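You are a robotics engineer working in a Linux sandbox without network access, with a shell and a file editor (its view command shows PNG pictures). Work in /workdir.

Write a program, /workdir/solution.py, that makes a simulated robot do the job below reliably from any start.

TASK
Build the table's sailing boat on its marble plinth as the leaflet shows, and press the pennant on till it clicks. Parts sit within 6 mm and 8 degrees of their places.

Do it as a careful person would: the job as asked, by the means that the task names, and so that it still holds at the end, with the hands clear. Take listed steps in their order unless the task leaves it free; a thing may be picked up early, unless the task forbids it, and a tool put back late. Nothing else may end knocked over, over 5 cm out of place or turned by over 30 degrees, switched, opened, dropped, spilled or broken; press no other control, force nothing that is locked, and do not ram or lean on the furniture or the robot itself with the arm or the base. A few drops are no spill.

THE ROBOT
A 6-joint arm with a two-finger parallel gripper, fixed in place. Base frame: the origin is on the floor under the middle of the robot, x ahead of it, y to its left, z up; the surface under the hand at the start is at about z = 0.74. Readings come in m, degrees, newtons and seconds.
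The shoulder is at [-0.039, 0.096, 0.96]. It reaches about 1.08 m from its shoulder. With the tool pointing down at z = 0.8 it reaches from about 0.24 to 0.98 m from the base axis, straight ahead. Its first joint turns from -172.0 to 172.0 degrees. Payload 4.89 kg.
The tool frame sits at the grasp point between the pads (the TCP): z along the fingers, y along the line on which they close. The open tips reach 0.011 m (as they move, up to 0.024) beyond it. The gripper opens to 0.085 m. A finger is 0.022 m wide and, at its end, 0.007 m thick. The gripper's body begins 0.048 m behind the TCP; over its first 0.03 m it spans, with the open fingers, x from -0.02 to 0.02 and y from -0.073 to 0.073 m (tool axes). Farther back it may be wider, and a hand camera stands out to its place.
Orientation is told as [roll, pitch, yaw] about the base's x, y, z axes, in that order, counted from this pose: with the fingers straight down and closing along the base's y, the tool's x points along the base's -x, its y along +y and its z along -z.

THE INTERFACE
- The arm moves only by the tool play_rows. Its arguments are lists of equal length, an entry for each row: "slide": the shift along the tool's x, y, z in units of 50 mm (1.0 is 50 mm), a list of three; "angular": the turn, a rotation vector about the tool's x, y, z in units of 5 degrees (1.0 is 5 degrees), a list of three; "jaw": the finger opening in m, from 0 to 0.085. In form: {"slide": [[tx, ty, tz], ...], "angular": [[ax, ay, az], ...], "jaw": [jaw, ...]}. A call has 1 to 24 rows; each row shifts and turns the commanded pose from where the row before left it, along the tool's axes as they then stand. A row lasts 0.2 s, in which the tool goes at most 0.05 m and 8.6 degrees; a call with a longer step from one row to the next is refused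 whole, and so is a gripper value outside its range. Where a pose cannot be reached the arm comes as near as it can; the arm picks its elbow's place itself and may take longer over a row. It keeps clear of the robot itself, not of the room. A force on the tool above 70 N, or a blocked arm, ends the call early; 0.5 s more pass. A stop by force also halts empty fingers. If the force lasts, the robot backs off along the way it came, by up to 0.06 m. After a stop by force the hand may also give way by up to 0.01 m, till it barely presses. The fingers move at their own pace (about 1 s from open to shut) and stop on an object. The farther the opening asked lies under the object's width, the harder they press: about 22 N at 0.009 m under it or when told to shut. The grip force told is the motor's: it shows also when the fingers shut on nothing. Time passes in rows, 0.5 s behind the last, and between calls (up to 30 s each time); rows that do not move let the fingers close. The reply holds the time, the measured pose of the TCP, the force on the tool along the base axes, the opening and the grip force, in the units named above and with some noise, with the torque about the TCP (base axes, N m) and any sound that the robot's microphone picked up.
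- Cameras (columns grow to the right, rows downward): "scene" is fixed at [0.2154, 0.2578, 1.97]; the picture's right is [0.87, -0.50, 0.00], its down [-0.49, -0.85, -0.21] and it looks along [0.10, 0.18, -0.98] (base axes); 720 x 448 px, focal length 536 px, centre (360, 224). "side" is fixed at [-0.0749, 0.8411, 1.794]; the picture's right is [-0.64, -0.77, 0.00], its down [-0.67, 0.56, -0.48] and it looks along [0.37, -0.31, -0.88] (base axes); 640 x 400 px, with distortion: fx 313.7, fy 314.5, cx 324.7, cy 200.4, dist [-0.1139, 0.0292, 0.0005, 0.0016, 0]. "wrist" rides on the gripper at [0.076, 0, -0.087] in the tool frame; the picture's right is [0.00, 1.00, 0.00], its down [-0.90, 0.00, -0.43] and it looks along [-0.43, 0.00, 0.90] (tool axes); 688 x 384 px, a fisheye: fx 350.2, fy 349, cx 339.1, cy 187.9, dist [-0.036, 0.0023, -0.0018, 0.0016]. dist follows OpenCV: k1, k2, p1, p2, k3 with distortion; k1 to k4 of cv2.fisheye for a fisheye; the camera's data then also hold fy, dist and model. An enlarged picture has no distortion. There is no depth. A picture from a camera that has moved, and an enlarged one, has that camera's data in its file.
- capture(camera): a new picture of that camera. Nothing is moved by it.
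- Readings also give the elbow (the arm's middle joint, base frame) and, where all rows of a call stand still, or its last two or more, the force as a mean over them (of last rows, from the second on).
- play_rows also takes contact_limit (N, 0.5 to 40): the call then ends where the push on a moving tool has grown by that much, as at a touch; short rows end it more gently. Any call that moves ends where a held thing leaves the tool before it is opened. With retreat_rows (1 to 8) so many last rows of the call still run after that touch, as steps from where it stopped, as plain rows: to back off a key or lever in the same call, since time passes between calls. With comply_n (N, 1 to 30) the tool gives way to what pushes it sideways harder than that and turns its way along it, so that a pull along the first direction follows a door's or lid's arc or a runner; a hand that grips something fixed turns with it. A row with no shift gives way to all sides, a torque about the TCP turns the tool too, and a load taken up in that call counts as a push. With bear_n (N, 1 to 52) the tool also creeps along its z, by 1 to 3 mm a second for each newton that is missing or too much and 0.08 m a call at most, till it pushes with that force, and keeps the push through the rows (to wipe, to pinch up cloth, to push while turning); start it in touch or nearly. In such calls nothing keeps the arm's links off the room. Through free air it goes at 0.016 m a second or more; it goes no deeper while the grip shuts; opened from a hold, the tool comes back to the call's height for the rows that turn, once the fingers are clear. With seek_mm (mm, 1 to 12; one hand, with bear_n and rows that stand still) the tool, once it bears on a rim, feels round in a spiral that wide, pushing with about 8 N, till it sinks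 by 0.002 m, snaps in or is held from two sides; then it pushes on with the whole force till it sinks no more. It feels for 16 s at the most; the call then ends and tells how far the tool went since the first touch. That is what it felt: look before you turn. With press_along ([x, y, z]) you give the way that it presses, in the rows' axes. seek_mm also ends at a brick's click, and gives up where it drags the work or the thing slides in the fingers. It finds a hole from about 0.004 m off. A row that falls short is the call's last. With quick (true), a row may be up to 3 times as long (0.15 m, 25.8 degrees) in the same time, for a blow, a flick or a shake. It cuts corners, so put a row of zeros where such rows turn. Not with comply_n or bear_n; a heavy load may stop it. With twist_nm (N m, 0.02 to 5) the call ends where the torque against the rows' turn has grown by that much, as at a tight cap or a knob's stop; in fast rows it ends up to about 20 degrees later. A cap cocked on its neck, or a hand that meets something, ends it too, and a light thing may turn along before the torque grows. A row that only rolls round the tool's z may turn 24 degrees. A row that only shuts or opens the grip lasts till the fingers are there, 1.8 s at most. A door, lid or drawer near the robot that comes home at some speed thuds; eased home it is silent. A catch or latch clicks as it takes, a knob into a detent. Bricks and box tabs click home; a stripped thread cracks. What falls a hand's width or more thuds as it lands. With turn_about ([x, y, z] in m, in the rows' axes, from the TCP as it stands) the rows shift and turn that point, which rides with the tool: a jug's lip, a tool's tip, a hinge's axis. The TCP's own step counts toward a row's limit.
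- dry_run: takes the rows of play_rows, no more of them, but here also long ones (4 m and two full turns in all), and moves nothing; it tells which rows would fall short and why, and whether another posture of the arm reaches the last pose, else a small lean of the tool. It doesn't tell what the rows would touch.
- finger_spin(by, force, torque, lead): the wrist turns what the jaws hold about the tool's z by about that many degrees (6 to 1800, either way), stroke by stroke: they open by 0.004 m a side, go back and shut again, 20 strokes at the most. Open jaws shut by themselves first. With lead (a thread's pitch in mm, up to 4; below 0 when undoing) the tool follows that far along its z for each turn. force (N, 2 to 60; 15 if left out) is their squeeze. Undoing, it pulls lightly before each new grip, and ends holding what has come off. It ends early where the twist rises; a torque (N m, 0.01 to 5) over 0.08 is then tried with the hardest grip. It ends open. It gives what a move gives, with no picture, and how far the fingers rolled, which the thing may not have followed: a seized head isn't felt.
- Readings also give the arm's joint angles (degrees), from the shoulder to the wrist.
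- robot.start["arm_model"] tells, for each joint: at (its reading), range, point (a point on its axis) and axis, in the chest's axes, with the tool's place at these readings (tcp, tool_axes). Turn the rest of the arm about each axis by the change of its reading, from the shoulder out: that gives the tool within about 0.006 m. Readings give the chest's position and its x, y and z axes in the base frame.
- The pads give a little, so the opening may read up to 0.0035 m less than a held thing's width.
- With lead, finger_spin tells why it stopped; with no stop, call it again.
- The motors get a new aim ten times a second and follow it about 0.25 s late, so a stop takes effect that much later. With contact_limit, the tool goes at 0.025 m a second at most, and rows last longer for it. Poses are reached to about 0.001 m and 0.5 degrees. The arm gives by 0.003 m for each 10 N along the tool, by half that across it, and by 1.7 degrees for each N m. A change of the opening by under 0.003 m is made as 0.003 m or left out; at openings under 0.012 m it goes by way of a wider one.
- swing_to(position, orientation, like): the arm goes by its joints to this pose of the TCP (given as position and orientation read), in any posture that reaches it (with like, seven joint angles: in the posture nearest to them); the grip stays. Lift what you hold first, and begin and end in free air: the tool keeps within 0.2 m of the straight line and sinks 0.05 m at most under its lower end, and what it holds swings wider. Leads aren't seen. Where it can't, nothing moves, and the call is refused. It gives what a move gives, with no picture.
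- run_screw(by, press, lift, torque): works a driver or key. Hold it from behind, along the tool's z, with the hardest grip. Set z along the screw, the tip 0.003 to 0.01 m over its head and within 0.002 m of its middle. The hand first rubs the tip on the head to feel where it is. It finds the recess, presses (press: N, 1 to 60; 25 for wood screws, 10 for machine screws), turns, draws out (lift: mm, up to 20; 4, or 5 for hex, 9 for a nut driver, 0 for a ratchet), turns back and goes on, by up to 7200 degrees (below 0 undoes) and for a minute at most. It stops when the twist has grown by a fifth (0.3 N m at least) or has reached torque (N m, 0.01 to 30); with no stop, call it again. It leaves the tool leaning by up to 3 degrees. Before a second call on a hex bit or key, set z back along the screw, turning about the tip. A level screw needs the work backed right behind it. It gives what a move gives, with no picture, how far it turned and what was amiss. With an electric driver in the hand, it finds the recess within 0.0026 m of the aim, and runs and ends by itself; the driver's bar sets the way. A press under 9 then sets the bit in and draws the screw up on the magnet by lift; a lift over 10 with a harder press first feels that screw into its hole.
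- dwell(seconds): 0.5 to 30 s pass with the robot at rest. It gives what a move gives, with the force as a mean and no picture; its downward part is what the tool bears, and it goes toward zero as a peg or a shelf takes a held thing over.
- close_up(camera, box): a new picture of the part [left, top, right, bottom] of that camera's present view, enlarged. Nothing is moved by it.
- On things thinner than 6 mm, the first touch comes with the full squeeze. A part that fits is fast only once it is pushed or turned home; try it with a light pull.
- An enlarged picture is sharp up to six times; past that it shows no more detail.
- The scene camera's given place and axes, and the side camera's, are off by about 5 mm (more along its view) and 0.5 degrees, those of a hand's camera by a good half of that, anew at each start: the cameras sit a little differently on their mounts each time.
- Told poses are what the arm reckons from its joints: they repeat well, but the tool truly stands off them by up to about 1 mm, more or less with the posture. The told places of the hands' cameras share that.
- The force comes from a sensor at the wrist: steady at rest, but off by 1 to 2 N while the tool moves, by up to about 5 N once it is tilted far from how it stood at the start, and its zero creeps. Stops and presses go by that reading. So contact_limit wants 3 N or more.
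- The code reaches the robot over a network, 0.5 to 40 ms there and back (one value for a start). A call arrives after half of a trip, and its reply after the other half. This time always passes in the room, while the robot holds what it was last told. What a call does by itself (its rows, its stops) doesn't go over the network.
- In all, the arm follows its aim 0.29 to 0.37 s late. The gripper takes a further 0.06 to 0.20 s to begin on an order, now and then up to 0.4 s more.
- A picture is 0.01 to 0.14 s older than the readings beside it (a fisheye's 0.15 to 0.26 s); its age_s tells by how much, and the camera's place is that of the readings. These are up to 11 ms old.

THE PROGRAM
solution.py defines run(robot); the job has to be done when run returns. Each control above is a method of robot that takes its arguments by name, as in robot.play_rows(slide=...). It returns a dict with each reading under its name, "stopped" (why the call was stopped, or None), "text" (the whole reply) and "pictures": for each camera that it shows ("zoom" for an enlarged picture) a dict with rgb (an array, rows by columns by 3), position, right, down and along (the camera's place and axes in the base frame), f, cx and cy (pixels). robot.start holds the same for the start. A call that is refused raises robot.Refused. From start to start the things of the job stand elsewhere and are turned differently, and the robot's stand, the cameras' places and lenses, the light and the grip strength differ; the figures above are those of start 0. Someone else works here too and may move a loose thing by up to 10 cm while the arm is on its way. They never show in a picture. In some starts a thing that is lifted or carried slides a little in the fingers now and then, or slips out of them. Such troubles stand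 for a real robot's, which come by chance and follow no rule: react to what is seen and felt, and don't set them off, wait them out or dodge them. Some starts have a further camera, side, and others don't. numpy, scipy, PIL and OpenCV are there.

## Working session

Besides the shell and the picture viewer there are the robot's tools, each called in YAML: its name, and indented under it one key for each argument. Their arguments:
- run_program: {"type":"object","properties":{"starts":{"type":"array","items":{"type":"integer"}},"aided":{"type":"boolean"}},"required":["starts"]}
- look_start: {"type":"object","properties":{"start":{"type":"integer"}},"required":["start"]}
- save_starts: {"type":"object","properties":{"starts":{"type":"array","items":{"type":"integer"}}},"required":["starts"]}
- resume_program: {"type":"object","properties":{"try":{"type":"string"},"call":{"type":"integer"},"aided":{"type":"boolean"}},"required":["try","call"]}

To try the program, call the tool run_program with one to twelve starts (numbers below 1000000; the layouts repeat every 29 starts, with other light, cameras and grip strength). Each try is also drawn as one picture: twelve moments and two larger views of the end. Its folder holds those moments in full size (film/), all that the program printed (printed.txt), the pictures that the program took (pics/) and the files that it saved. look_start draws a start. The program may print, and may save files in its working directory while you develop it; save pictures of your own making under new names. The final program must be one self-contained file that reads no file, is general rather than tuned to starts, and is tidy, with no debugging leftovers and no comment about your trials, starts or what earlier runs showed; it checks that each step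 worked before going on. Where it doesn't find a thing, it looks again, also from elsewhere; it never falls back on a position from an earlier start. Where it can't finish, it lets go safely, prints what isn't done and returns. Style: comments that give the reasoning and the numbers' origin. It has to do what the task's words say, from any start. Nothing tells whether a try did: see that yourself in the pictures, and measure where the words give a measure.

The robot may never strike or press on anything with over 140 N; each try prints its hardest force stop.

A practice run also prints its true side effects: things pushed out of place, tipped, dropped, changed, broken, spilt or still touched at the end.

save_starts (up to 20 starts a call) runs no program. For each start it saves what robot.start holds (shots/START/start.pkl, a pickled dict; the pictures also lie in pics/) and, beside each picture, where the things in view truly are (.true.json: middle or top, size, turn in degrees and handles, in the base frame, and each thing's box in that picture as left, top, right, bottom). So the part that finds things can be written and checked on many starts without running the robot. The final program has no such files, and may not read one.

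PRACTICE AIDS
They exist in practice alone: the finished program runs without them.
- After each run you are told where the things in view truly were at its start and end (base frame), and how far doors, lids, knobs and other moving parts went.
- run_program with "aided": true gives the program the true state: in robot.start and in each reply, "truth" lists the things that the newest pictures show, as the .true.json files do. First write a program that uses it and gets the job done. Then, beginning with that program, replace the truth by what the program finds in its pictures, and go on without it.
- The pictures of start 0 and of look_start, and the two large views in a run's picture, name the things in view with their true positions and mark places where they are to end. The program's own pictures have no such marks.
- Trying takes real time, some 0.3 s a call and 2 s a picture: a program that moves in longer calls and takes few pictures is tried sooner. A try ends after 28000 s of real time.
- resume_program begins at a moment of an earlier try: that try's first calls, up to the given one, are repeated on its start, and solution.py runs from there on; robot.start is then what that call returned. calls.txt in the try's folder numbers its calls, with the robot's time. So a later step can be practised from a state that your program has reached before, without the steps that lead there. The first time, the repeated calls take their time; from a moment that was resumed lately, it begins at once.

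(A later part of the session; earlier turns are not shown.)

```bash
cd /workdir && cat src/32_arm_model.py src/40_fit.py
```

```text
# The arm's sizes, from the axes and points in robot.start["arm_model"].
SHOULDER = np.array([0.06, 0.0, 0.96])
UPPER_ARM, FOREARM, WRIST_OUT, WRIST_ON, WRIST_TO_TCP = 0.425, 0.392, 0.134, 0.1, 0.2421
# The hand's camera in the tool frame, as the task gives it; the columns are right, down, along.
CAMERA = pose((0.076, 0, -0.087)) @ turn("y", -25.5) @ turn("z", 90)
LINK_RADII = np.array([0.085, 0.07, 0.075, 0.055, 0.06, 0.06, 0.044])     # read off pictures
LINK_BALLS = (3, 10, 3, 12, 5, 4, 7)
# The joints' ranges with a reserve. The elbow and the wrist also keep away from their stretched
# postures, in which a short row would need a long swing. The first two joints are limited by
# the robot's body behind the shoulder, whose extent was mapped with dry_run.
JOINT_LOW = np.array([-88, -30, 14, -50, 25, -171])
JOINT_HIGH = np.array([118, 105, 155, 255, 146, 171])


def joints_for(tool):
    """The six joint angles for a pose of the TCP, in the elbow-up posture; None if out of reach."""
    along = tool[:3, 2]
    wrist = tool[:3, 3] - WRIST_TO_TCP * along - SHOULDER
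    out = np.hypot(wrist[0], wrist[1])
    if out < WRIST_OUT + 0.05:
        return None
    base = np.arctan2(wrist[1], wrist[0]) - np.arcsin(WRIST_OUT / out)
    ahead = np.array([np.cos(base), np.sin(base), 0.0])
    sideways = np.arcsin(np.clip(along[0] * ahead[1] - along[1] * ahead[0], -1, 1))
    pitch = np.arctan2(-along @ ahead, -along[2])
    reach = wrist @ ahead - WRIST_ON * np.cos(pitch)
    rise = wrist[2] + WRIST_ON * np.sin(pitch)
    cosine = (reach ** 2 + rise ** 2 - UPPER_ARM ** 2 - FOREARM ** 2) / (2 * UPPER_ARM * FOREARM)
    if abs(cosine) > 1:
        return None
    elbow = np.arccos(cosine)
    lift = np.arctan2(reach, rise) - np.arctan2(FOREARM * np.sin(elbow), UPPER_ARM + FOREARM * cosine)
    rest = np.sin(pitch) * UP - np.cos(pitch) * ahead
    roll = np.arctan2(-tool[:3, 1] @ rest, tool[:3, 0] @ rest)
    joints = np.degrees([base, lift, elbow, lift + elbow - pitch, np.pi / 2 + sideways, roll])
    if joints[0] > 108 + 3.6 * joints[1]:     # turned left and leaning back, the arm meets the body
        return None
    return joints if np.all((joints >= JOINT_LOW) & (joints <= JOINT_HIGH)) else None


def posture(joints):
    """The pose of the TCP, and the corners of the arm's middle line from shoulder to hand."""
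    base, lift, elbow, bend, swivel, roll = np.radians(joints)
    ahead = np.array([np.cos(base), np.sin(base), 0.0])
    left = np.array([-ahead[1], ahead[0], 0.0])
    pitch = lift + elbow - bend
    onward = np.cos(pitch) * ahead - np.sin(pitch) * UP
    down = -np.cos(pitch) * UP - np.sin(pitch) * ahead
    along = down * np.sin(swivel) + left * np.cos(swivel)
    across = left * np.sin(swivel) - down * np.cos(swivel)
    axes = np.array([np.sin(roll) * across - np.cos(roll) * onward,
                     np.cos(roll) * across + np.sin(roll) * onward, along]).T
    knee = SHOULDER + UPPER_ARM * (np.sin(lift) * ahead + np.cos(lift) * UP)
    cuff = knee + FOREARM * (np.sin(lift + elbow) * ahead + np.cos(lift + elbow) * UP)
    wrist = cuff + WRIST_OUT * left + WRIST_ON * onward
    out = WRIST_OUT * left
    line = np.array([SHOULDER, SHOULDER + out, knee + out, knee, cuff, cuff + out, wrist,
                     wrist + 0.135 * along])
    return pose(wrist + WRIST_TO_TCP * along, axes), line


def arm_balls(line):
    """The arm as balls along its middle line: their middles and radii, from shoulder to hand."""
    link = np.repeat(np.arange(len(LINK_BALLS)), LINK_BALLS)
    share = np.concatenate([np.linspace(0, 1, count) for count in LINK_BALLS])[:, None]
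    return line[link] * (1 - share) + line[link + 1] * share, LINK_RADII[link]


BOX_DOUBT = np.array([0, 0, 0, 1, 2, 2, 3, 3, 3]) / 1000      # only the fingers' ends are known exactly


@lru_cache(maxsize=None)
def hand_boxes(jaw_mm):
    """Boxes round the hand in the tool frame: their middles and half sizes, for the side y > 0."""
    half, tip = jaw_mm / 2, finger_reach(jaw_mm / 1000) * 1000
    spans = np.array([
        [(-11, 11), (half, half + 7.5), (tip - 38, tip)],           # the pad
        [(-8, 8), (half, half + 11), (tip - 38, tip - 7)],          # its backing, in two steps
        [(-8, 8), (half, half + 16), (tip - 38, tip - 15)],
        [(-14, 14), (half, half + 24), (tip - 52, tip - 28)],       # the knuckles
        [(-20, 20), (min(half, half / 2 + 6), half + 31), (tip - 72, tip - 38)],
        [(-20, 20), (-64, 64), (-102, -48)],                        # the palm and the links
        [(60, 104), (-17, 17), (-122, -77)],                        # the camera
        [(30, 75), (-8, 8), (-146, -100)],                          # its bracket
        [(-58, -30), (-18, 18), (-137, -83)],                       # the box at the back
    ], float) / 1000
    return spans.mean(2), np.ptp(spans, axis=2) / 2


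# --------------------------------------------------------------------------- fitting outlines

def tone(rgb):
    """Colours as two log ratios, which shadows hardly change, and a weakened brightness."""
    logs = np.log(np.asarray(rgb, np.float32) + 8)
    return np.stack([logs[..., 0] - logs[..., 1], logs[..., 2] - logs[..., 1],
                     0.35 * logs.mean(-1)], -1)


TONES = tone(list(PAINTS.values()))


class Picture:
    """An undistorted picture; `mount` is the pose of the camera as the robot tells it."""

    def __init__(self, data, tool=None, jaw=None):
        self.rgb = np.asarray(data["rgb"])[..., :3].astype(np.float32)
        axes = np.array([data["right"], data["down"], data["along"]], float).T
        self.mount = pose(data["position"], Rotation.from_matrix(axes).as_matrix())
        self.camera = self.mount
        self.focus = float(data["f"])
        # The told centre counts from the picture's corner, array indices from a pixel's middle.
        self.centre = np.array([data["cx"], data["cy"]], float) - 0.5
        self.size = np.array(self.rgb.shape[1::-1])
        self.tool = tool
        self.hidden = np.zeros(self.rgb.shape[:2], bool)
        self.hand = [] if tool is None else [(hand_shape(round(jaw * 1000)), tool)]

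    @property
    def eye(self):
        return self.camera[:3, 3]

    @cached_property
    def green(self):
        """The pixels that show the table's cloth."""
        tones = tone(cv2.blur(self.rgb, (3, 3)))
        return (tones[..., 0] < -0.08) & (tones[..., 1] < 0.02) & (tones[..., :2].sum(-1) < -0.25)

    def reduced(self, scale):
        """The same picture with fewer pixels, and with its colour cast judged by the cloth."""
        small = copy.copy(self)
        small.rgb = cv2.resize(self.rgb, None, fx=scale, fy=scale, interpolation=cv2.INTER_AREA)
        small.size = np.array(small.rgb.shape[1::-1])
        small.hidden = cv2.resize(self.hidden.astype(np.float32), small.size,
                                  interpolation=cv2.INTER_AREA) > 0
        small.focus, small.centre = self.focus * scale, (self.centre + 0.5) * scale - 0.5
        green = self.green & ~self.hidden
        if green.mean() > 0.03:       # shadows and glare are local, so the cloth nearby counts most
            cloth = cv2.resize(np.dstack([self.rgb * green[..., None], green]), (36, 36),
                               interpolation=cv2.INTER_AREA)
            cloth = cv2.GaussianBlur(cloth, (0, 0), 1.5) + 0.05 * cloth.mean((0, 1))
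            small.rgb *= PAINTS["table"] / cv2.resize(cloth[..., :3] / cloth[..., 3:], small.size)
        return small

    def project(self, points, camera=None):
        local = apply(inverse(self.camera if camera is None else camera), points)
        return local[..., :2] / np.maximum(local[..., 2:], 1e-4) * self.focus + self.centre

    def rays(self, pixels):
        flat = (np.asarray(pixels, float) - self.centre) / self.focus
        return unit(np.c_[flat, np.ones(len(flat))]) @ self.camera[:3, :3].T

    def at_height(self, pixels, height):
        """Where the rays through these pixels meet a level plane."""
        rays = self.rays(pixels)
        return self.eye + rays * (height - self.eye[2]) / np.minimum(rays[:, 2:], -1e-3)

    def contains(self, pixels, border=0):
        return np.all((pixels >= border) & (pixels <= self.size - 1 - border), axis=-1)

    def sample(self, pixels, image=None):
        """Colours at a two-dimensional array of pixel places."""
        return cv2.remap(self.rgb if image is None else image, pixels.astype(np.float32), None,
                         cv2.INTER_LINEAR, borderMode=cv2.BORDER_REPLICATE)

    def trace(self, pixels, bodies):
        return trace(self.eye, self.rays(pixels), bodies)


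def trace(eye, rays, bodies):
    """What rays meet among (shape, place) pairs: the distance, the body, its solid, its paint."""
    reach = np.full(len(rays), np.inf)
    body, solid = np.full(len(rays), -1), np.zeros(len(rays), int)
    paint = np.full(len(rays), PAINT["table"])
    for number, (shape, place) in enumerate(bodies):
        far, which = shape.cast(apply(inverse(place), eye), rays @ place[:3, :3])
        nearer = far < reach
        reach[nearer], body[nearer], solid[nearer] = far[nearer], number, which[nearer]
        paint[nearer] = shape.paints[which[nearer]]
    return reach, body, solid, paint


def in_sight(eye, points, bodies):
    """The share of the points that none of the bodies hides."""
    reach = trace(eye, unit(points - eye), bodies)[0]
    return float(np.mean(reach > np.linalg.norm(points - eye, axis=1) - 0.002))


class Outline:
    """Points on the visible paint borders of a shape, and where one picture shows them."""

    def __init__(self, picture, shape, place, others=(), count=500):
        self.picture = picture
        edges = shape.rim(apply(inverse(place), picture.eye))
        ends = apply(place, shape.corners[edges[:, :2]])
        in_front = np.all((ends - picture.eye) @ picture.camera[:3, 2] > 0.01, axis=1)
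        edges, ends = edges[in_front], ends[in_front]
        flat = picture.project(ends)
        lengths = np.minimum(np.linalg.norm(flat[:, 1] - flat[:, 0], axis=1), 3000) + 1e-9
        total = np.r_[0, np.cumsum(lengths)]
        marks = np.arange(1.0, total[-1], np.clip(total[-1] / (2 * count), 2.0, 8.0))
        index = np.searchsorted(total, marks) - 1
        share = ((marks - total[index]) / lengths[index])[:, None]
        edges, flat = edges[index], flat[index]
        points = shape.corners[edges[:, 0]] * (1 - share) + shape.corners[edges[:, 1]] * share
        pixels = picture.project(apply(place, points))
        normals = unit(flat[:, 1] - flat[:, 0])[:, ::-1] * (1, -1)

        # A ray to each side of a point tells whether it is in sight, and between which paints.
        keep = picture.contains(pixels, 4)
        keep[keep] = ~picture.hidden[tuple(pixels[keep].astype(int).T[::-1])]
        edges, share, points, pixels, normals = (
            array[keep] for array in (edges, share, points, pixels, normals))
        bodies = [(shape, place), *others]
        sides = [picture.trace(pixels + 1.2 * sign * normals, bodies) for sign in (-1, 1)]
        own = [(body == 0) & (solid == edges[:, 4]) for _, body, solid, _ in sides]
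        normals[own[1]] *= -1
        inside = shape.paints[edges[:, 4]]
        outside = np.where(own[1], sides[0][3], sides[1][3])
        beyond = np.where(own[1], sides[0][0], sides[1][0])
        distance = np.linalg.norm(apply(place, points) - picture.eye, axis=1)
        contrast = TONES[outside] - TONES[inside]
        # Wood before wood shows only by its shading, and only where there is a gap behind it.
        faint = np.linalg.norm(contrast, axis=1) < 0.2
        keep = ((own[0] != own[1]) & (outside != PAINT["hand"])
                & (beyond > distance + np.where(faint, 0.004, -0.0012)))
        self.edges, self.share, self.points = edges[keep], share[keep], points[keep]
        self.pixels, self.normals = pixels[keep], normals[keep]
        self.contrast, self.faint = contrast[keep], faint[keep]
        self.scale = distance[keep] / picture.focus
        self.found = self.pixels
        self.weight = np.zeros(len(self.points))

    def search(self, width):
        """Looks for each border up to `width` metres to either side of where it should be."""
        count = len(self.points)
        if count == 0:
            return self
        span = max(3.0, width / np.median(self.scale))
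        step = max(0.5, span / 40)
        offsets = np.arange(-span - 3, span + 3.01, step)
        lines = self.pixels[:, None] + offsets[:, None] * self.normals[:, None]
        along = (self.normals[:, ::-1] * (1, -1))[:, None]
        colours = sum(self.picture.sample(lines + k * along) for k in (-1.5, 0, 1.5)) / 3
        colours = gaussian_filter1d(colours, max(1.0, 0.7 / step), axis=1, mode="nearest")
        lag = max(1, round(1.5 / step))
        change = tone(np.roll(colours, -lag, 1)) - tone(np.roll(colours, lag, 1))
        size = np.maximum(np.linalg.norm(self.contrast, axis=1), 0.2)
        match = np.einsum("nsc,nc->ns", change, self.contrast / size[:, None] ** 2)
        match[self.faint] = np.linalg.norm(change[self.faint], axis=2) / 0.2
        score = np.minimum(match, 0.35 + 0.3 * match) * (1 - 0.6 * (offsets / span) ** 2)
        score[:, np.abs(offsets) > span] = 0
        score[~self.picture.contains(lines, 2)] = 0
        rows, best = np.arange(count), np.clip(score.argmax(1), 2 * lag, len(offsets) - 2 * lag - 1)

        # Ratios shift a blurred border toward its dark side; the plain colours' slope does not.
        jump = unit(colours[rows, best + lag] - colours[rows, best - lag])
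        slope = np.einsum("nsc,nc->ns", np.gradient(colours, axis=1), jump)
        peak = np.where(np.abs(np.arange(len(offsets)) - best[:, None]) <= lag, slope, -1).argmax(1)
        peak = np.clip(peak, 1, len(offsets) - 2)
        before, top, after = (slope[rows, peak + k] for k in (-1, 0, 1))
        fine = np.clip((after - before) / np.maximum(2 * (2 * top - before - after), 1e-6), -1, 1)
        self.found = self.pixels + (offsets[peak] + fine * step)[:, None] * self.normals
        self.weight = np.clip((match[rows, best] - 0.1) / 0.25, 0, 1)
        self.weight[self.faint] *= 0.4 if width <= 0.001 else 0.0
        return self

    def misfit(self, place, camera=None):
        """How far, in metres, each point lies off its border with the shape at this place."""
        pixels = self.picture.project(apply(place, self.points), camera)
        return np.sum((pixels - self.found) * self.normals, axis=1) * self.scale


def refine(outlines, misfits, step, spread, width):
    """Robust least squares: the step that makes `misfits(step)` small, given its prior spread."""
    weight = np.concatenate([outline.weight for outline in outlines])
    tolerance = np.maximum(width / 5, np.concatenate([outline.scale for outline in outlines]) / 2)
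    # Neighbouring points err alike, so eight of them count as one reading, good to 0.1 mm at best.
    weight = weight / 8 / np.maximum(tolerance, 1e-4) ** 2
    for _ in range(3):
        misfit = misfits(step)
        slopes = np.array([misfits(step + 1e-6 * way) - misfit for way in np.eye(len(step))]) / 1e-6
        weighted = slopes * weight / (1 + (misfit / tolerance) ** 2) ** 2
        step = step - np.linalg.solve(weighted @ slopes.T + np.diag(spread ** -2.0),
                                      weighted @ misfit + step / spread ** 2)
    return step


def narrowing(width):
    """Search widths from the given one down to 0.6 mm; the first is used twice, to get near."""
    return np.r_[width, np.geomspace(width, 0.0006, 1 + int(np.ceil(np.log2(width / 0.0006))))]


def spreads(shift, swing):
    """Six standard deviations, from millimetres and degrees."""
    return np.r_[np.broadcast_to(shift, 3) / 1000, np.radians(np.broadcast_to(swing, 3))]


def fit(pictures, shape, place, spread, others=(), width=0.004, frame=None):
    """Moves a shape till its outline lies on the borders in the pictures.

    `spread` tells how far it may be expected to move, along and about the axes of `frame` (the
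    base axes at the shape's middle, if none is given). Returns the new place, and the share of
    the outline that the pictures bear out.
    """
    frame = pose(apply(place, shape.middle)) if frame is None else frame
    local = inverse(frame) @ place
    step = np.zeros(6)

    def misfits(trial):
        moved = frame @ nudge(trial) @ local
        return np.concatenate([outline.misfit(moved) for outline in outlines])

    for reach in narrowing(width):
        outlines = [Outline(picture, shape, place, [*others, *picture.hand]).search(reach)
                    for picture in pictures]
        step = refine(outlines, misfits, step, spread, reach)
        place = frame @ nudge(step) @ local
    return place, agreement(outlines, place)


def agreement(outlines, place):
    """The share of the clear outline points whose border was found where it belongs."""
    good = total = 0.0
    for outline in outlines:
        close = np.abs(outline.misfit(place)) < np.maximum(0.0004, outline.scale)
        good += np.sum((outline.weight * close)[~outline.faint])
        total += np.sum(~outline.faint)
    return good / (total + 10)        # a handful of points proves nothing


def calibrate(pictures, bodies, camera_spread, body_spread=None):
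    """Finds how a camera truly sits on its mount, from its pictures of well-known shapes.

    With `body_spread`, the first body's place is refined too. Returns the camera's correction,
    that place, and the share of the outlines that the pictures bear out.
    """
    shape, start = bodies[0]
    frame = pose(apply(start, shape.middle))
    # Each picture may be off by a little of its own, as the arm's told poses are.
    spread = np.r_[camera_spread, spreads(1e-6, 1e-6) if body_spread is None else body_spread,
                   np.tile(spreads(0.3, 0.04), len(pictures))]
    step = np.zeros(len(spread))

    def unpack(trial):
        correction, move, *own = map(nudge, trial.reshape(-1, 6))
        places = [frame @ move @ inverse(frame) @ start] + [place for _, place in bodies[1:]]
        return places, [picture.mount @ correction @ one for picture, one in zip(pictures, own)]

    def misfits(trial):
        places, cameras = unpack(trial)
        return np.concatenate([outline.misfit(places[body], cameras[view])
                               for outline, (view, body) in zip(outlines, pairs)])

    pairs = list(np.ndindex(len(pictures), len(bodies)))
    for reach in narrowing(0.016):
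        places, cameras = unpack(step)
        moved = [(body[0], place) for body, place in zip(bodies, places)]
        for picture, camera in zip(pictures, cameras):
            picture.camera = camera
        outlines = [Outline(pictures[view], *moved[body],
                            [*moved[:body], *moved[body + 1:], *pictures[view].hand]).search(reach)
                    for view, body in pairs]
        step = refine(outlines, misfits, step, spread, reach)
    quality = np.mean([agreement([outline], places[body]) for outline, (_, body) in zip(outlines, pairs)])
    return nudge(step[:6]), unpack(step)[0][0], quality
```

```bash
cd /workdir && cat src/45_search.py src/50_room.py src/55_arm.py
```

```text
# --------------------------------------------------------------------------- searching

TONE_SPREAD = np.array([0.11, 0.12, 0.16])      # how much a paint's tone varies with the light


class Evidence:
    """How much better each paint explains each pixel than the things that are known already."""

    def __init__(self, picture, known, radius, distance):
        # About 22 pixels to a thing's radius show its form and keep the search quick.
        self.picture = picture.reduced(min(1.0, 22 * distance / picture.focus / radius))
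        columns, rows = self.picture.size
        pixels = np.indices((columns, rows)).T.reshape(-1, 2)
        bodies = [*known, *picture.hand]
        _, body, _, paint = self.picture.trace(pixels, bodies)
        paint = paint.reshape(rows, columns)
        # Nothing is read from the hand, nor from the leaflet, whose drawings show the very parts.
        unread = [k for k, (other, _) in enumerate(bodies) if other is SHAPES["leaflet"]]
        blind = np.isin(body, unread).reshape(rows, columns) | (paint == PAINT["hand"])
        self.seen = ~(grown(blind, 1) | self.picture.hidden)

        tones = tone(self.picture.rgb)
        match = np.array([np.exp(-0.5 * np.sum(((tones - one) / TONE_SPREAD) ** 2, -1) ** 0.7)
                          for one in TONES], np.float32)
        # A known thing's border may lie a pixel or two off, so its paint counts a little farther.
        expected = np.max([match[k] * grown(paint == k, 2 if k else 0) for k in np.unique(paint)], 0)
        expected = np.maximum(expected, match[0])
        self.gain = (match - expected) * self.seen
        self.strange = np.maximum(self.gain[:-1].max(0), 0)

    def stencil(self, shape, place, zoom=2):
        """The paints that the shape shows at a place (-1 for none), and the first pixel's place."""
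        points = apply(place, shape.corners)
        pixels = self.picture.project(points)
        first = np.floor(pixels.min(0)).astype(int) - 4
        size = np.minimum(np.ceil(pixels.max(0)).astype(int) + 5 - first, 400)
        canvas = np.zeros(size[::-1] * zoom, np.uint8)
        corners = np.split(((pixels - first) * zoom * 8).clip(0, 1e5).astype(np.int32),
                           shape.first_corner[1:])
        for k in np.argsort(np.maximum.reduceat(points[:, 2], shape.first_corner)):     # top last
            cv2.fillConvexPoly(canvas, cv2.convexHull(corners[k]), int(shape.paints[k]) + 1, shift=3)
        return canvas[::zoom, ::zoom].astype(int) - 1, first

    def scores(self, shape, place, reach):
        """The score for each shift of the shape by up to `reach` pixels, and the pixels it shows.

        A pixel counts for the shape if its paint explains it. Unexplained pixels close round the
        shape count against it, since it then covers only a piece of something else.
        """
        paints, first = self.stencil(shape, place)
        covered = paints >= 0
        layers = [(self.gain[k], paints == k) for k in np.unique(paints[covered])]
        layers.append((self.strange, -0.7 * (grown(covered, 3) & ~grown(covered, 1))))
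        first, size = first - reach, np.array(paints.shape[::-1]) + 2 * reach
        total = sum(cv2.matchTemplate(window(layer, first, size), mask.astype(np.float32),
                                      cv2.TM_CCORR) for layer, mask in layers)
        return total, window(self.seen, first + reach, size - 2 * reach)[covered]

    def presence(self, shape, place, reach=1):
        """The mean score of the shape's visible pixels, and the share of them that is visible.

        The score is 0.3 to 0.7 where the thing is, and negative over bare cloth.
        """
        total, seen = self.scores(shape, place, reach)
        return float(total.max() / (seen.sum() + 5)), float(seen.mean())

    def shows_paint(self, shape):
        """Whether there is enough unexplained paint of the shape's colours to be a part of it."""
        return np.sum(self.gain[np.unique(shape.paints)].max(0) > 0.25) > 40

    def spots(self, shape, count):
        """The pixels round which most of the shape's paints are found."""
        found = np.maximum(self.gain[np.unique(shape.paints)].max(0), 0)
        radius = shape.radius * self.picture.focus / (self.picture.eye[2] - TABLE)
        found = cv2.GaussianBlur(found, (0, 0), radius / 3)
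        peaks = []
        for _ in range(count):
            pixel = cv2.minMaxLoc(found)[3]
            peaks.append(pixel)
            cv2.circle(found, pixel, int(radius) + 1, 0, -1)
        return np.array(peaks)

    def search(self, shape, rests, spot, reach, step):
        """Tries the shape near a spot on its support, lying in each way and at each heading.

        Returns (score, place) pairs.
        """
        picture, found = self.picture, []
        reach = int(reach * picture.focus / np.linalg.norm(spot - picture.eye)) + 2
        for rest in rests:
            for yaw in range(0, 360, step):
                place = pose(spot) @ turn("z", yaw) @ rest
                _, score, _, shift = cv2.minMaxLoc(self.scores(shape, place, reach)[0])
                middle = apply(place, shape.middle)
                moved = picture.at_height([picture.project(middle) + shift - reach], middle[2])[0]
                found.append((score, shifted(place, moved - middle)))
        return found


def search_in_space(evidences, shape, spot, reach):
    """Tries a shape near a spot at any turn, in views from several sides: (score, place) pairs."""
    found = []
    for rotation in Rotation.random(1500, 0).as_matrix():       # one lies within 20 degrees of any turn
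        place = pose(spot, rotation) @ pose(-shape.middle)
        total, across, pulls = 0.0, [], []
        for evidence in evidences:
            picture = evidence.picture
            pixels = int(reach * picture.focus / np.linalg.norm(spot - picture.eye)) + 1
            _, score, _, shift = cv2.minMaxLoc(evidence.scores(shape, place, pixels)[0])
            ray = picture.rays([picture.project(spot) + shift - pixels])[0]
            total += score
            across.append(np.eye(3) - np.outer(ray, ray))
            pulls.append(across[-1] @ picture.eye)
        middle = np.linalg.solve(sum(across), sum(pulls))       # where the rays come nearest
        miss = np.linalg.norm(across[0] @ middle - pulls[0])
        found.append((total / (1 + (miss / 0.005) ** 2), shifted(place, middle - spot)))
    return found


def leading(found, shape, count, apart=25):
    """The best-scoring places, leaving out those that differ little from a better one."""
    kept = []
    for _, place in sorted(found, key=lambda pair: -pair[0]):
        centred = place @ pose(shape.middle)
        gaps = [difference(centred, other @ pose(shape.middle)) for other in kept]
        if all(shift > shape.radius / 2 or swing > apart for shift, swing in gaps):
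            kept.append(place)
            if len(kept) == count:
                break
    return kept


def grown(mask, pixels):
    return cv2.dilate(mask.astype(np.uint8), np.ones((2 * pixels + 1,) * 2, np.uint8)) > 0


def window(image, first, size):
    """A piece of an image, with zeros where it lies outside."""
    shift = np.array([[1, 0, -first[0]], [0, 1, -first[1]]], np.float32)
    return cv2.warpAffine(image.astype(np.float32, copy=False), shift, tuple(map(int, size)),
                          flags=cv2.INTER_NEAREST)


def arm_mask(picture, joints, jaw):
    """The pixels of a fixed camera's picture that the robot may hide."""
    tool, line = posture(joints)
    middles, radii = arm_balls(line)
    boxes, halves = hand_boxes(round(jaw * 1000))
    column = SHOULDER - np.outer(np.arange(0, 0.3, 0.1), UP)
    middles = np.vstack([middles, column, apply(tool, boxes), apply(tool, boxes * (1, -1, 1))])
    radii = np.r_[radii, [0.1] * len(column), np.tile(np.minimum(np.linalg.norm(halves, axis=1), 0.05), 2)]
    mask = np.zeros(picture.hidden.shape, np.uint8)
    for middle, radius in zip(middles, radii):
        away = middle - picture.eye
        depth = away @ picture.camera[:3, 2]
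        if depth > 0.1:       # a ball looks larger toward the picture's edge
            size = (radius + 0.01) * picture.focus * np.linalg.norm(away) / depth ** 2
            cv2.circle(mask, tuple(map(int, picture.project(middle))), int(size), 1, -1)
    return mask > 0


def table_outline(picture):
    """The corners of the cloth as far as a fixed camera's picture shows it."""
    green = cv2.morphologyEx((picture.green & ~picture.hidden).astype(np.uint8), cv2.MORPH_OPEN,
                             np.ones((5, 5), np.uint8))
    _, labels, sizes, _ = cv2.connectedComponentsWithStats(green)
    large = 1 + np.flatnonzero(sizes[1:, cv2.CC_STAT_AREA] > 0.15 * sizes[1:, cv2.CC_STAT_AREA].max())
    return cv2.convexHull(cv2.findNonZero(np.isin(labels, large).astype(np.uint8)))[:, 0]


# --------------------------------------------------------------------------- keeping clear

FAR = 0.04        # gaps wider than this need not be known


def hand_gap(points, jaw):
    """How near points, given in the tool frame, come to the hand."""
    middles, halves = hand_boxes(round(jaw * 1000))
    x, y, z = points.T
    points = points[(z < 0.024 + FAR) & (z > -0.15 - FAR) & (np.abs(x - 0.023) < 0.081 + FAR)
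                    & (np.abs(y) < 0.074 + FAR)]
    if len(points) == 0:
        return FAR
    points[:, 1] = np.abs(points[:, 1])
    outside = np.maximum(np.abs(points[:, None] - middles.astype(np.float32))
                         - halves.astype(np.float32), 0)
    gaps = np.sqrt(np.einsum("pbk,pbk->pb", outside, outside).min(0))
    return float((gaps - BOX_DOUBT).min())


def box_heights(tools, jaw):
    """The height of the lowest corner of each of the hand's boxes, for one or many tool poses."""
    middles, halves = hand_boxes(round(jaw * 1000))
    up = tools[..., 2, :3].copy()
    up[..., 1] = -np.abs(up[..., 1])
    return tools[..., 2, 3:] + up @ middles.T - np.abs(up) @ halves.T - BOX_DOUBT


class Room:
    """The free space above a floor and round some bodies, for an arm with a given hand."""

    def __init__(self, bodies, floor=TABLE):
        clouds = [apply(place, shape.cloud) for shape, place in bodies]
        points = np.vstack([np.zeros((1, 3)), *[cloud[cloud[:, 2] > floor + 0.001] for cloud in clouds]])
        self.points, self.floor = points.astype(np.float32), floor
        self.tree = cKDTree(points, balanced_tree=False, compact_nodes=False)

    def gap(self, joints, jaw, load=None, floor=True):
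        """The least gap left by the arm, the hand, and a load given as points in the tool frame."""
        tool, line = posture(joints)
        balls, radii = arm_balls(line)
        frame = tool.astype(np.float32)
        gaps = [FAR, hand_gap((self.points - frame[:3, 3]) @ frame[:3, :3], jaw)]
        away = np.minimum(self.tree.query(balls, distance_upper_bound=0.11)[0], balls[:, 2] - TABLE)
        gaps.append((away - radii).min())
        # The camera stands out far enough to meet the forearm.
        lens = apply(tool, CAMERA[:3, 3])
        gaps.append(np.linalg.norm(balls[:sum(LINK_BALLS[:5])] - lens, axis=1).min() - 0.08)
        if floor:
            gaps.append(box_heights(tool, jaw).min() - self.floor)
        if load is not None:
            points = apply(tool, load)
            gaps += [self.tree.query(points, distance_upper_bound=FAR)[0].min() - 0.001,
                     points[:, 2].min() - self.floor]
        return min(gaps)

    def path(self, start, goal, jaw, load=None):
        """Tool poses, a row apart, that lead from one posture to another; None if there is no way.

        The way is straight in the joints, or goes by postures above its two ends. Near an end it
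        may be as tight as the end itself is.
        """
        ends = [(posture(joints)[0], self.gap(joints, jaw, load)) for joints in (start, goal)]
        lever = 0.12 if load is None else max(0.12, np.linalg.norm(load, axis=1).max())

        def apart(first, second):
            shift, swing = difference(first, second)
            return shift + np.radians(swing) * lever

        def leg(first, second, margin):
            rows, share, tool = [], 0.0, posture(first)[0]
            while share < 1:
                here = first + (second - first) * share
                gap = self.gap(here, jaw, load)
                if gap < min(margin, *[own - 0.001 + 0.08 * apart(tool, end) for end, own in ends]):
                    return None
                # Rows are shorter where it is tight, and within the limits of 0.05 m and 8.6 degrees.
                probe = posture(here + (second - first) * 0.01)[0]
                shift, swing = difference(tool, probe)
                pace = max(shift / 0.043, swing / 7.5, apart(tool, probe) / (2.2 * max(gap, 0.002) ** 1.15))
                share = min(1.0, share + 0.01 / max(pace, 1e-6))
                tool = posture(first + (second - first) * share)[0]
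                rows.append(tool)
            return rows

        ways = sorted(product(lifted(start), lifted(goal)),
                      key=lambda pair: travel(start, pair[0]) + travel(*pair) + travel(pair[1], goal))
        for margin in (0.025, 0.012, 0.005):
            legs = {}
            for way in ways:
                rows = []
                for first, second in ((start, way[0]), (way[1], goal), way):
                    key = first.tobytes() + second.tobytes()
                    if key not in legs:
                        legs[key] = [] if first is second else leg(first, second, margin)
                    if legs[key] is None:
                        break
                    rows.append(legs[key] + legs[key][-1:])       # a rest keeps the corner sharp
                else:
                    return (rows[0] + rows[2] + rows[1])[:-1]
        return None


def travel(first, second):
    """Roughly how many metres the hand goes from one posture to another."""
    return float(np.linalg.norm(np.radians(second - first) * (0.6, 0.6, 0.45, 0.25, 0.25, 0.12)))


def lifted(joints):
    """A posture, and others above it or behind its tool, drawn in where they are out of reach."""
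    tool = posture(joints)[0]
    upright = pose(tool[:3, 3]) @ tipping(tool[:3, 2], -UP) @ pose(rotation=tool[:3, :3])
    inward = unit((SHOULDER - tool[:3, 3]) * (1, 1, 0))
    wanted = [shifted(tool, height * UP) for height in (0.04, 0.09, 0.16, 0.25)]
    wanted += [tool @ pose((0, 0, -0.08)), shifted(tool, 0.1 * inward + 0.04 * UP)]
    wanted += [shifted(upright, height * UP) for height in (0.15, 0.3)]
    found = [joints]
    for one in wanted:
        options = (joints_for(shifted(one, inward * way)) for way in np.arange(0, 0.4, 0.03))
        found += islice((option for option in options if option is not None), 1)
    return found


# --------------------------------------------------------------------------- driving the arm

OPEN = 0.085


class Trouble(Exception):
    """A step did not work out; whoever catches this looks again and tries anew."""


class Hopeless(Exception):
    """There is nothing left to try."""


class Arm:
    """Turns poses into rows. Rows add up on the commanded pose, so `aim` keeps track of that."""

    def __init__(self, robot):
        self.robot = robot
        self.reply = robot.start
        self.aim = self.tool
        self.jaw = min(self.width, OPEN)
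        self.still = True
        self.clicks = 0

    @property
    def tool(self):
        """The measured pose of the TCP."""
        rotation = Rotation.from_euler("xyz", self.reply["orientation"], degrees=True).as_matrix()
        return pose(self.reply["position"], rotation * (-1, 1, -1))

    @property
    def joints(self):
        return np.delete(self.reply["joint angles"], 2)       # the third reading is no joint

    @property
    def width(self):
        return max(0.0, self.reply["grip_width"])

    def play(self, poses, **options):
        """Goes through the poses, a row each. Returns why it stopped early, or None."""
        rows = []
        for last, one in zip([self.aim, *poses], poses):        # a row takes 0.05 m and 8.6 degrees
            shift, swing = difference(last, one)
            count = int(max(shift / 0.049, swing / 8.4)) + 1
            rows += [between(last, one, (k + 1) / count) for k in range(count)]
        for begin in range(0, len(rows), 24):
            chunk = [self.aim, *rows[begin:begin + 24]]
            steps = np.array([as_step(inverse(a) @ b) for a, b in zip(chunk, chunk[1:])])
            self.reply = self.robot.play_rows(slide=(steps[:, :3] / 0.05).tolist(),
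                                              angular=(np.degrees(steps[:, 3:]) / 5).tolist(),
                                              jaw=[float(self.jaw)] * len(steps), **options)
            self.aim, self.still = chunk[-1], False
            self.clicks += "click" in self.reply["text"].lower()
            stopped = self.reply["stopped"] or ("out of reach" in self.reply["text"] and "fell short")
            if stopped:
                # A touch leaves the commanded turn as it was; other stops take over the measured one.
                touch = "on the row's line" in stopped and not np.any(np.abs(steps[:, 3:]) > 1e-4)
                self.aim = pose(self.tool[:3, 3], (self.aim if touch else self.tool)[:3, :3])
                return stopped
        return None

    def straight(self, target, row=0.02, **options):
        """Goes straight to a commanded pose, in rows of at most the given length."""
        shift, swing = difference(self.aim, target)
        count = int(max(shift / row, swing / min(7.0, row * 500))) + 1
        return self.play([between(self.aim, target, (k + 1) / count) for k in range(count)], **options)

    def slide(self, shift, row=0.02, **options):
        return self.straight(shifted(self.aim, shift), row, **options)

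    def reach(self, target, row=0.01):
        """Brings the measured pose to the target; the joints' play leaves it up to 0.5 mm off."""
        self.straight(target, row)
        for _ in range(3):
            error = as_step(inverse(self.tool) @ target)
            if np.linalg.norm(error[:3]) < 0.0003 and np.degrees(np.linalg.norm(error[3:])) < 0.5:
                break
            self.straight(self.aim @ nudge(0.8 * error), row)

    def go(self, room, target, opening=None, load=None):
        """Goes to a pose by a free way; the fingers take their new opening on the way."""
        if opening is not None:
            self.jaw = opening
        goal = joints_for(target)
        rows = None if goal is None else room.path(self.joints, goal, max(self.jaw, self.width), load)
        if rows is None:
            raise Trouble("there is no free way for the arm")
        stopped = self.play(rows)
        if stopped:
            raise Trouble(f"the arm {stopped}")

    def grip(self, opening):
        self.jaw = float(np.clip(opening, 0, OPEN))
        self.play([self.aim])

    def rest(self):
        """Lets the arm come to rest, since a picture is up to 0.26 s older than its readings."""
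        if not self.still:
            self.reply, self.still = self.robot.dwell(seconds=0.5), True
```

```bash
cd /workdir && cat src/60_world.py src/65_holds.py src/70_eyes.py
```

```text
# --------------------------------------------------------------------------- what stands where

class Berth:
    """A place for a part: on a peg or in a hole of a carrier, or on the table if there is none.

    `entry` is how far the part has to rise to come free.
    """

    def __init__(self, carrier, offset, entry=0.0):
        self.carrier, self.offset, self.entry = carrier, offset, entry


def seat(carrier, x, y, z, entry, yaw=0):
    return Berth(carrier, pose(np.array([x, y, z]) / 1000) @ turn("z", yaw), entry / 1000)


# The leaflet's steps, in its order. The lifebuoy looks the same after each quarter turn.
STEPS = {
    "hull": [seat("plinth", 11, 0, 76, 16)],
    "cabin": [seat("hull", DECK_HOLES["main sail"], 0, 0, 12)],
    "lifebuoy": [seat("hull", 70, 0, 0, 16, yaw) for yaw in (0, 90, 180, 270)],
    **{name: [seat("hull", DECK_HOLES[name], 0, 0, TENON)]
       for name in ("wheel", "rudder", "mizzen", "jib")},
    "main sail": [seat("hull", DECK_HOLES["main sail"], 0, 0, TENON + 20)],     # through the cabin
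    "pennant": [seat("main sail", 0, 0, 165, 13)],
}
# How the kit is handed over in its two blocks, and the hole in each that is left empty.
STOWED = {
    "mizzen": seat("sail block", 60, -35, 30, TENON), "main sail": seat("sail block", 60, 35, 30, TENON),
    "jib": seat("fittings block", 40, 35, 30, TENON), "pennant": seat("fittings block", 60, -35, 30, 10),
}
SPARE_HOLES = [seat(block, x, -35, 30, TENON, yaw) for block, x in SPARE_X.items()
               for yaw in (0, 90, 180, 270)]
WITH_TENON = ("wheel", "rudder", "mizzen", "jib", "main sail")


def spare_berths(name):
    """The holes and pegs in the blocks that take a part."""
    return ([STOWED[name]] if name in STOWED else []) + (SPARE_HOLES if name in WITH_TENON else [])


class World:
    """The places of the things, and which of them rides on which."""

    def __init__(self):
        self.places, self.berths = {}, {}
        self.cloth = None         # the table's outline

    def set(self, name, place):
        """Notes a thing's place and the peg or hole that it is on, if any. Its riders go along."""
        for rider in self.family(name)[1:]:
            self.places[rider] = place @ inverse(self.places[name]) @ self.places[rider]
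        self.places[name], self.berths[name] = place, None
        least = np.inf
        for berth in STEPS.get(name, []) + spare_berths(name):
            if berth.carrier in self.places:
                offset = inverse(self.place_of(berth)) @ place
                x, y, z = offset[:3, 3]
                swing = difference(offset, np.eye(4))[1]
                if np.hypot(x, y) < 0.006 and -0.004 < z < berth.entry and offset[2, 2] > 0.96 and swing < least:
                    self.berths[name], least = berth, swing

    def forget(self, name):
        del self.places[name], self.berths[name]

    def family(self, name):
        """A thing and all that rides on it."""
        riders = [other for other, berth in self.berths.items() if berth and berth.carrier == name]
        return [name] + [member for rider in riders for member in self.family(rider)]

    def seated(self, name, shift=0.003, swing=5.0):
        """Whether a part sits where the leaflet shows it, with a reserve on the 6 mm and 8 degrees."""
        berth = self.berths.get(name)
        if berth not in STEPS[name]:
            return False
        off = difference(self.place_of(berth), self.places[name])
        return off[0] < shift and off[1] < swing

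    def berth_now(self, name):
        """The berth that a part is to be taken from, as it truly stands there."""
        return Berth(None, self.places[name], self.berths[name].entry if self.berths[name] else 0.0)

    def bodies(self, without=()):
        return [(SHAPES[name], place) for name, place in self.places.items() if name not in without]

    def place_of(self, berth):
        return berth.offset if berth.carrier is None else self.places[berth.carrier] @ berth.offset

    def assembly(self, name):
        """One shape for a thing with its riders, in the thing's frame."""
        members = self.family(name)
        if len(members) == 1:
            return SHAPES[name]
        back = inverse(self.places[name])
        return joined({member: back @ self.places[member] for member in members})

    def free_spot(self, name):
        """A spot on the table, in easy reach and near the part, with room for the hand round it."""
        tree = Room(self.bodies([name])).tree
        near = self.places.get(name, self.places["plinth"])[:3, 3]
        spots = [SHOULDER * (1, 1, 0) + (out * np.cos(angle), out * np.sin(angle), TABLE)
                 for out in np.arange(0.4, 0.75, 0.04) for angle in np.radians(range(-150, 150, 4))]
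        need = SHAPES[name].radius + 0.1

        def merit(spot):
            inside = cv2.pointPolygonTest(self.cloth, tuple(spot[:2].tolist()), True) + 0.05
            return min(tree.query(spot + 0.03 * UP)[0], inside, need) - 0.03 * np.linalg.norm(spot - near)

        return max(spots, key=merit)


def joined(offsets):
    """One shape from several of the kit's, each at its offset."""
    return Shape([(apply(offset, points / 1000) * 1000, paint)
                  for name, offset in offsets.items() for points, paint in SOLIDS[name]])


# --------------------------------------------------------------------------- choosing holds

ALONG, ACROSS = (1, 0, 0), (0, 1, 0)


def round_pinches(middle, axis, angles, width, cost=0.0):
    """Pinches on something round, turned about its axis from the one across the boat."""
    return [(middle, turn(axis, angle)[:3, 1], width, cost + abs(angle) / 150) for angle in angles]


def mast_pinches(z, cost=0.0):
    return round_pinches((0, 0, z), "z", (0, -15, 15, -35, 35), 11, cost)


# Where a part can be pinched: the middle between the pads (mm), the line on which they close,
# the width there (mm), and a cost that puts the firmest pinches first. The dear ones serve to
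# fetch a part out of a tight spot, or to stand it up again if it has fallen.
PINCHES = {
    "hull": [((x, 0, -7), ACROSS, 58, abs(x + 12) / 40) for x in (-12, -35, 10)],
    "cabin": [((x, 0, 12), ACROSS, 36, abs(x + 23) / 60) for x in (-23, -45, 0)]
    + [((-23, 0, 10), ALONG, 78, 1), ((-23, 0, 10), UP, 20, 1)],
    "lifebuoy": [((0, 0, 5.3), turn("z", yaw)[:3, 1], 36, 0) for yaw in range(0, 180, 15)],
    "wheel": round_pinches((-8, 0, 23.5), "x", (0, -25, 25, -45, 45), 33, 0.3)
    + [((-1.9, 0, 21), ALONG, 15.8, 0), ((0, 0, -12), ACROSS, 8, 1)],
    "rudder": [((-13, 0, 7.3), ALONG, 42, 0.1), ((-13, 0, 7.3), UP, 15.4, 1)]
    + [((x, 0, 7.3), ACROSS, 12, 0) for x in (-13, 0)],
    "mizzen": mast_pinches(102) + mast_pinches(85, 0.1) + [((0, 0, 13), ALONG, 8, 1)],
    "jib": [((0, 0, 22), ACROSS, 8, 0), ((-22, 0, 75), ACROSS, 4.2, 1), ((0, 0, 13), ALONG, 8, 1)],
    "main sail": mast_pinches(157) + mast_pinches(135, 0.1) + [((0, 0, 25), ALONG, 8, 1)],
    "pennant": round_pinches((0, 0, 11), "z", (0, -15, 15, -35, 35), 15)
    + [((-16.7, 0, 11.5), ALONG, 48.5, 1), ((0, 0, 11), UP, 22, 1)],
}
APPROACH = 0.05       # the hand comes in along its own axis over this distance
EXTRA_LEG = 2.0       # the cost of setting a part down and taking it anew


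@lru_cache(maxsize=None)
def all_holds(name):
    """Every pinch at every lean and depth: tool poses in the part's frame, widths and costs."""
    tools, widths, costs = [], [], []
    for middle, closing, width, cost in PINCHES[name]:
        for lean, flip in product(range(0, 360, 10), (0, 180)):
            frame = pose(np.array(middle) / 1000) @ tipping(ACROSS, closing)
            frame = frame @ turn("y", lean) @ turn("z", flip)
            for aside, depth in product((0, -4, 4, -7, 7), (2, 4, 7, 11, 15)):
                tools.append(frame @ pose((aside / 1000, 0, depth / 1000 - finger_reach(width / 1000))))
                widths.append(width / 1000)
                costs.append(cost + 1.5 / depth + 1.5 / (11 - abs(aside)))      # far from the pad's edges
    return np.array(tools), np.array(widths), np.array(costs)


def openings(width):
    """The usual opening round a part, and a narrow one. Under 0.012 m the jaws make a detour."""
    return [min(OPEN, max(width + 2 * side, 0.014)) for side in (0.006, 0.003)]


@lru_cache(maxsize=None)
def fits_in_hand(name, index):
    """Whether nothing but the pads meets the part, in the hold and on the way into it."""
    tools, widths, _ = all_holds(name)
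    points = apply(inverse(tools[index]), SHAPES[name].cloud)
    return (hand_gap(points, widths[index] + 0.003) > 0.0009
            and all(hand_gap(points + (0, 0, back), openings(widths[index])[1]) > 0.002
                    for back in (0.015, 0.03)))


def tenon_in_sight(name, hold, width):
    """The share of the tenon's tip that the hand's camera sees in a hold."""
    tip = box((-4, 4), (-4, 4), (1.5 - TENON,)) / 1000
    bodies = [(SHAPES[name], np.eye(4)), (hand_shape(round(width * 1000)), hold)]
    return in_sight(apply(hold, CAMERA[:3, 3]), tip, bodies)


class Planner:
    """Finds the hold, and if need be the stops on the way, that bring a part to its seat."""

    def __init__(self, world, name):
        self.world, self.name = world, name
        self.tools, self.widths, self.costs = all_holds(name)
        self.rooms, self.rough_costs, self.visits = {}, {}, {}

    def floor(self, berth):
        """The height of what the part stands on: the hand has to stay above it."""
        place = self.world.place_of(berth)
        if self.name in WITH_TENON and berth.entry:
            return place[2, 3]
        return apply(place, SHAPES[self.name].corners)[:, 2].min()

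    def room(self, berth):
        floor = round(self.floor(berth), 3)
        if floor not in self.rooms:
            self.rooms[floor] = Room(self.world.bodies([self.name]), floor)
        return self.rooms[floor]

    def rough(self, berth):
        """For all holds at a berth: a cost for the lean; infinite if the hand meets the floor."""
        if berth not in self.rough_costs:
            tools = self.world.place_of(berth) @ self.tools
            lean = np.degrees(np.arccos(np.clip(-tools[:, 2, 2], -1, 1)))
            cost = np.where(lean < 63, 0.5 * (lean / 45) ** 2, np.inf)
            for width in np.unique(self.widths):
                same = self.widths == width
                height = box_heights(tools[same], width).min(1) - self.floor(berth)
                cost[same] += np.where(height > 0.0014, (0.0008 / np.maximum(height, 1e-4)) ** 2, np.inf)
            self.rough_costs[berth] = cost
        return self.rough_costs[berth]

    def visit(self, berth, hold, width):
        """The least gap as the hand comes to a berth and leaves it, and the opening to use there."""
        tool = self.world.place_of(berth) @ hold
        backed = [joints_for(tool @ pose((0, 0, -back))) for back in (0, 0.015, 0.03, APPROACH)]
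        raised = [joints_for(shifted(tool, share * (berth.entry + 0.02) * UP)) for share in (0.5, 1)]
        if any(joints is None for joints in backed + raised) or np.ptp([j[5] for j in backed + raised]) > 90:
            return -1.0, None
        room = self.room(berth)
        carried = min(room.gap(joints, width, floor=False) for joints in raised)
        if carried < 0.001:
            return carried, None
        wide, narrow = openings(width)
        gap = min(carried, *[room.gap(joints, wide, floor=False) for joints in backed])
        if gap < 0.004:
            other = min(carried, *[room.gap(joints, narrow, floor=False) for joints in backed])
            if other > gap + 0.001:
                return other, narrow
        return gap, wide

    def tightness(self, berth, index):
        """A cost for the gaps that a hold leaves at a berth."""
        if (berth, index) not in self.visits:
            gap, _ = self.visit(berth, self.tools[index], self.widths[index])
            self.visits[berth, index] = 0.5 * (0.005 / gap) ** 2 if gap > 0.0018 else np.inf
        return self.visits[berth, index]

    def leg(self, source, target, bound=np.inf):
        """The cheapest hold that serves at both berths, as (cost, index), if it beats the bound."""
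        rough = self.costs + self.rough(source) + self.rough(target)
        best = bound, None
        for index in np.argsort(rough):
            cost = rough[index]
            if cost >= best[0] - 0.1:         # a gain this small is not worth looking for
                break
            if not fits_in_hand(self.name, index):
                continue
            if self.name in WITH_TENON and target.entry:
                cost += 3 * max(0, 0.5 - tenon_in_sight(self.name, self.tools[index], self.widths[index]))
            for berth in (target, source):
                if cost < best[0]:
                    cost += self.tightness(berth, index)
            if cost < best[0]:
                best = cost, index
        return best

    def fallback(self, hold, width):
        """The best berth that a part can be put in with the hold that the hand has on it now."""
        for berths in (STEPS[self.name], self.holes(), self.table_berths()):
            usable = [berth for berth in berths if self.serves(berth, hold, width)]
            if usable:
                return max(usable, key=lambda berth: -(self.world.place_of(berth) @ hold)[2, 2])
        return None

    def serves(self, berth, hold, width):
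        """Whether a hold will do at a berth. A part that is well in its hole may drop the rest."""
        height = box_heights(self.world.place_of(berth) @ hold, width).min() - self.floor(berth)
        return height > -0.002 - berth.entry / 3 and self.visit(berth, hold, width)[0] > 0.001

    def takes_part(self, berth):
        """Whether the part has room at a berth; the rudder's blade has to hang beside the block."""
        cloud = SHAPES[self.name].cloud
        hanging = apply(berth.offset, cloud[(cloud[:, 2] < -0.002) & (cloud[:, 0] < -0.006)])
        over_block = np.all(np.abs(hanging[:, :2]) < SHAPES[berth.carrier].high[:2] + 0.002, axis=1)
        gaps = self.room(berth).tree.query(apply(self.world.place_of(berth), cloud))[0]
        return not over_block.any() and gaps.min() > 0.004

    def holes(self):
        """The holes and pegs in the blocks where the part can be set down for a while."""
        return [berth for berth in spare_berths(self.name) if self.takes_part(berth)]

    def table_berths(self):
        """The ways in which the part can be laid down on a free spot."""
        spot = pose(self.world.free_spot(self.name))
        return [Berth(None, spot @ turn("z", yaw) @ rest)
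                for rest in RESTS[self.name] for yaw in range(0, 360, 45)]

    def route(self, source):
        """The first leg of the best way from a berth to the part's seat: (hold's index, berth)."""
        best = np.inf, None, None
        reached = {goal: 0.0 for goal in STEPS[self.name]}      # berths, and the cost from each on
        stops = None
        for _ in range(4):
            for berth, onward in sorted(reached.items(), key=lambda item: item[1]):
                cost, index = self.leg(source, berth, best[0] - onward)
                if index is not None:
                    best = cost + onward, index, berth
            if best[0] < min(reached.values()) + EXTRA_LEG + 1.5:
                break
            stops = self.holes() + self.table_berths() if stops is None else stops
            further = {}
            for stop in stops:
                extra = EXTRA_LEG + (0 if stop.carrier else 1)      # a hole holds a part more surely
                least = best[0] - extra - 0.5
                for berth, onward in reached.items():
                    cost, index = self.leg(stop, berth, least - onward)
                    if index is not None:
                        least = cost + onward
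                        further[stop] = least + extra
            reached, stops = further, [stop for stop in stops if stop not in further]
            if not reached:
                break
        if best[1] is None:
            raise Trouble(f"no hold brings the {self.name} to its place")
        return best[1:]


# --------------------------------------------------------------------------- taking pictures

SKY = TABLE + 0.22        # above the tallest mast in its block
FOLDED = (3, 95, 98, 90)      # joints two to five for a hand that is drawn in, 0.35 m over the table


def some(points, count=40):
    """An even sample of a cloud."""
    return points[::max(1, len(points) // count)]


class Eyes:
    """Takes pictures, and brings the arm to where a camera sees what is wanted."""

    def __init__(self, arm, world):
        self.arm, self.world = arm, world
        self.wrist_fix = np.eye(4)        # how the hand's camera sits off its told pose
        self.scene_camera = None          # the scene camera's true pose, once it is known
        self.table_pixels = None

    def overview(self, data=None):
        """A picture of the scene camera, in which all but the table top is masked."""
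        if data is None:
            self.arm.rest()
            data = self.arm.robot.capture(camera="scene")["pictures"]["scene"]
        picture = Picture(data)
        picture.hidden = arm_mask(picture, self.arm.joints, self.arm.width)
        if self.scene_camera is None:
            self.table_pixels = table_outline(picture)
            self.world.cloth = picture.at_height(self.table_pixels, TABLE)[:, :2].astype(np.float32)
        else:
            picture.camera = self.scene_camera
        table = cv2.fillConvexPoly(np.zeros(picture.hidden.shape, np.uint8), self.table_pixels, 1)
        picture.hidden |= table == 0
        return picture

    def aside_poses(self):
        """Two poses that keep the arm out of the scene camera's way, the nearer one first."""
        moments = cv2.moments(self.world.cloth)
        x, y = np.array([moments["m10"], moments["m01"]]) / moments["m00"] - SHOULDER[:2]
        now = self.arm.joints
        # The hand stands 15 degrees left of the upper arm, so it comes 60 degrees to either side.
        bases = np.clip(np.degrees(np.arctan2(y, x)) + (-80, 45), JOINT_LOW[0] + 1, JOINT_HIGH[0] - 1)
        return [posture([base, *FOLDED, np.clip(now[5], -160, 160)])[0]
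                for base in sorted(bases, key=lambda base: abs(base - now[0]))]

    def close_up(self, points, margin=0.01):
        """An enlarged picture from the hand of the points, as far as its camera sees them."""
        self.arm.rest()
        lens = self.arm.robot.start["pictures"]["wrist"]
        size = np.array(lens["rgb"].shape[1::-1])
        local = apply(inverse(self.arm.tool @ CAMERA), points)
        off_axis = np.arctan2(np.hypot(local[:, 0], local[:, 1]), local[:, 2])[:, None]
        pixels = unit(local[:, :2]) * lens["f"] * off_axis * (1 + lens["dist"][0] * off_axis ** 2)
        pixels = np.clip(pixels + (lens["cx"], lens["cy"]), 0, size)
        half = np.ptp(pixels, axis=0).max() / 2 + margin * lens["f"] / np.median(local[:, 2])
        half = np.clip(half, size.max() / 12, size.min() / 2 - 1)       # sixfold is the sharpest
        middle = np.clip((pixels.min(0) + pixels.max(0)) / 2, half + 0.5, size - half - 0.5)
        reply = self.arm.robot.close_up(camera="wrist", box=np.r_[middle - half, middle + half].tolist())
        picture = Picture(reply["pictures"]["zoom"], self.arm.tool, self.arm.width)
        picture.camera = picture.mount @ self.wrist_fix
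        return picture

    def view(self, points, others, margin=0.01, toward=None, lean=0, floor=TABLE):
        """Goes to where the hand's camera sees the points past the other bodies, and looks.

        `toward` is the wished heading of the look, and `lean` the wished lean of the hand; the
        camera looks 25.5 degrees flatter than the hand leans.
        """
        middle = (points.min(0) + points.max(0)) / 2
        # The picture spans 31 degrees to each side, and the fingers reach 0.13 m past the camera.
        distance = max(0.19, 2.0 * (np.linalg.norm(points - middle, axis=1).max() + margin))
        options = []
        for yaw, tilt, farther in product(range(0, 360, 15), (-15, 0, 15, 30), (0, 0.05, 0.12, 0.2)):
            tool = (pose(middle) @ turn("z", yaw) @ turn("y", 180 - tilt)
                    @ pose(-apply(CAMERA, (0, 0, distance + farther))))
            joints = joints_for(tool)
            if joints is not None:
                astray = 0 if toward is None else abs((yaw - toward + 180) % 360 - 180)
                options.append((0.5 * travel(self.arm.joints, joints) + astray / 40
                                + abs(tilt - lean) / 40 + farther / 0.1, tool, joints))
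        room, hand = Room(self.world.bodies(), floor), hand_shape(round(OPEN * 1000))
        best = np.inf, None
        for cost, tool, joints in sorted(options, key=lambda option: option[0]):
            if cost >= best[0]:
                break
            if room.gap(joints, OPEN) > 0.028:
                seen = in_sight(apply(tool, CAMERA[:3, 3]), some(points), [*others, (hand, tool)])
                best = min(best, (cost + 4 * (1 - seen), tool), key=lambda option: option[0])
        if best[1] is None:
            raise Trouble("the hand's camera cannot get there")
        self.arm.go(room, best[1], OPEN)
        return self.close_up(points, margin)
```

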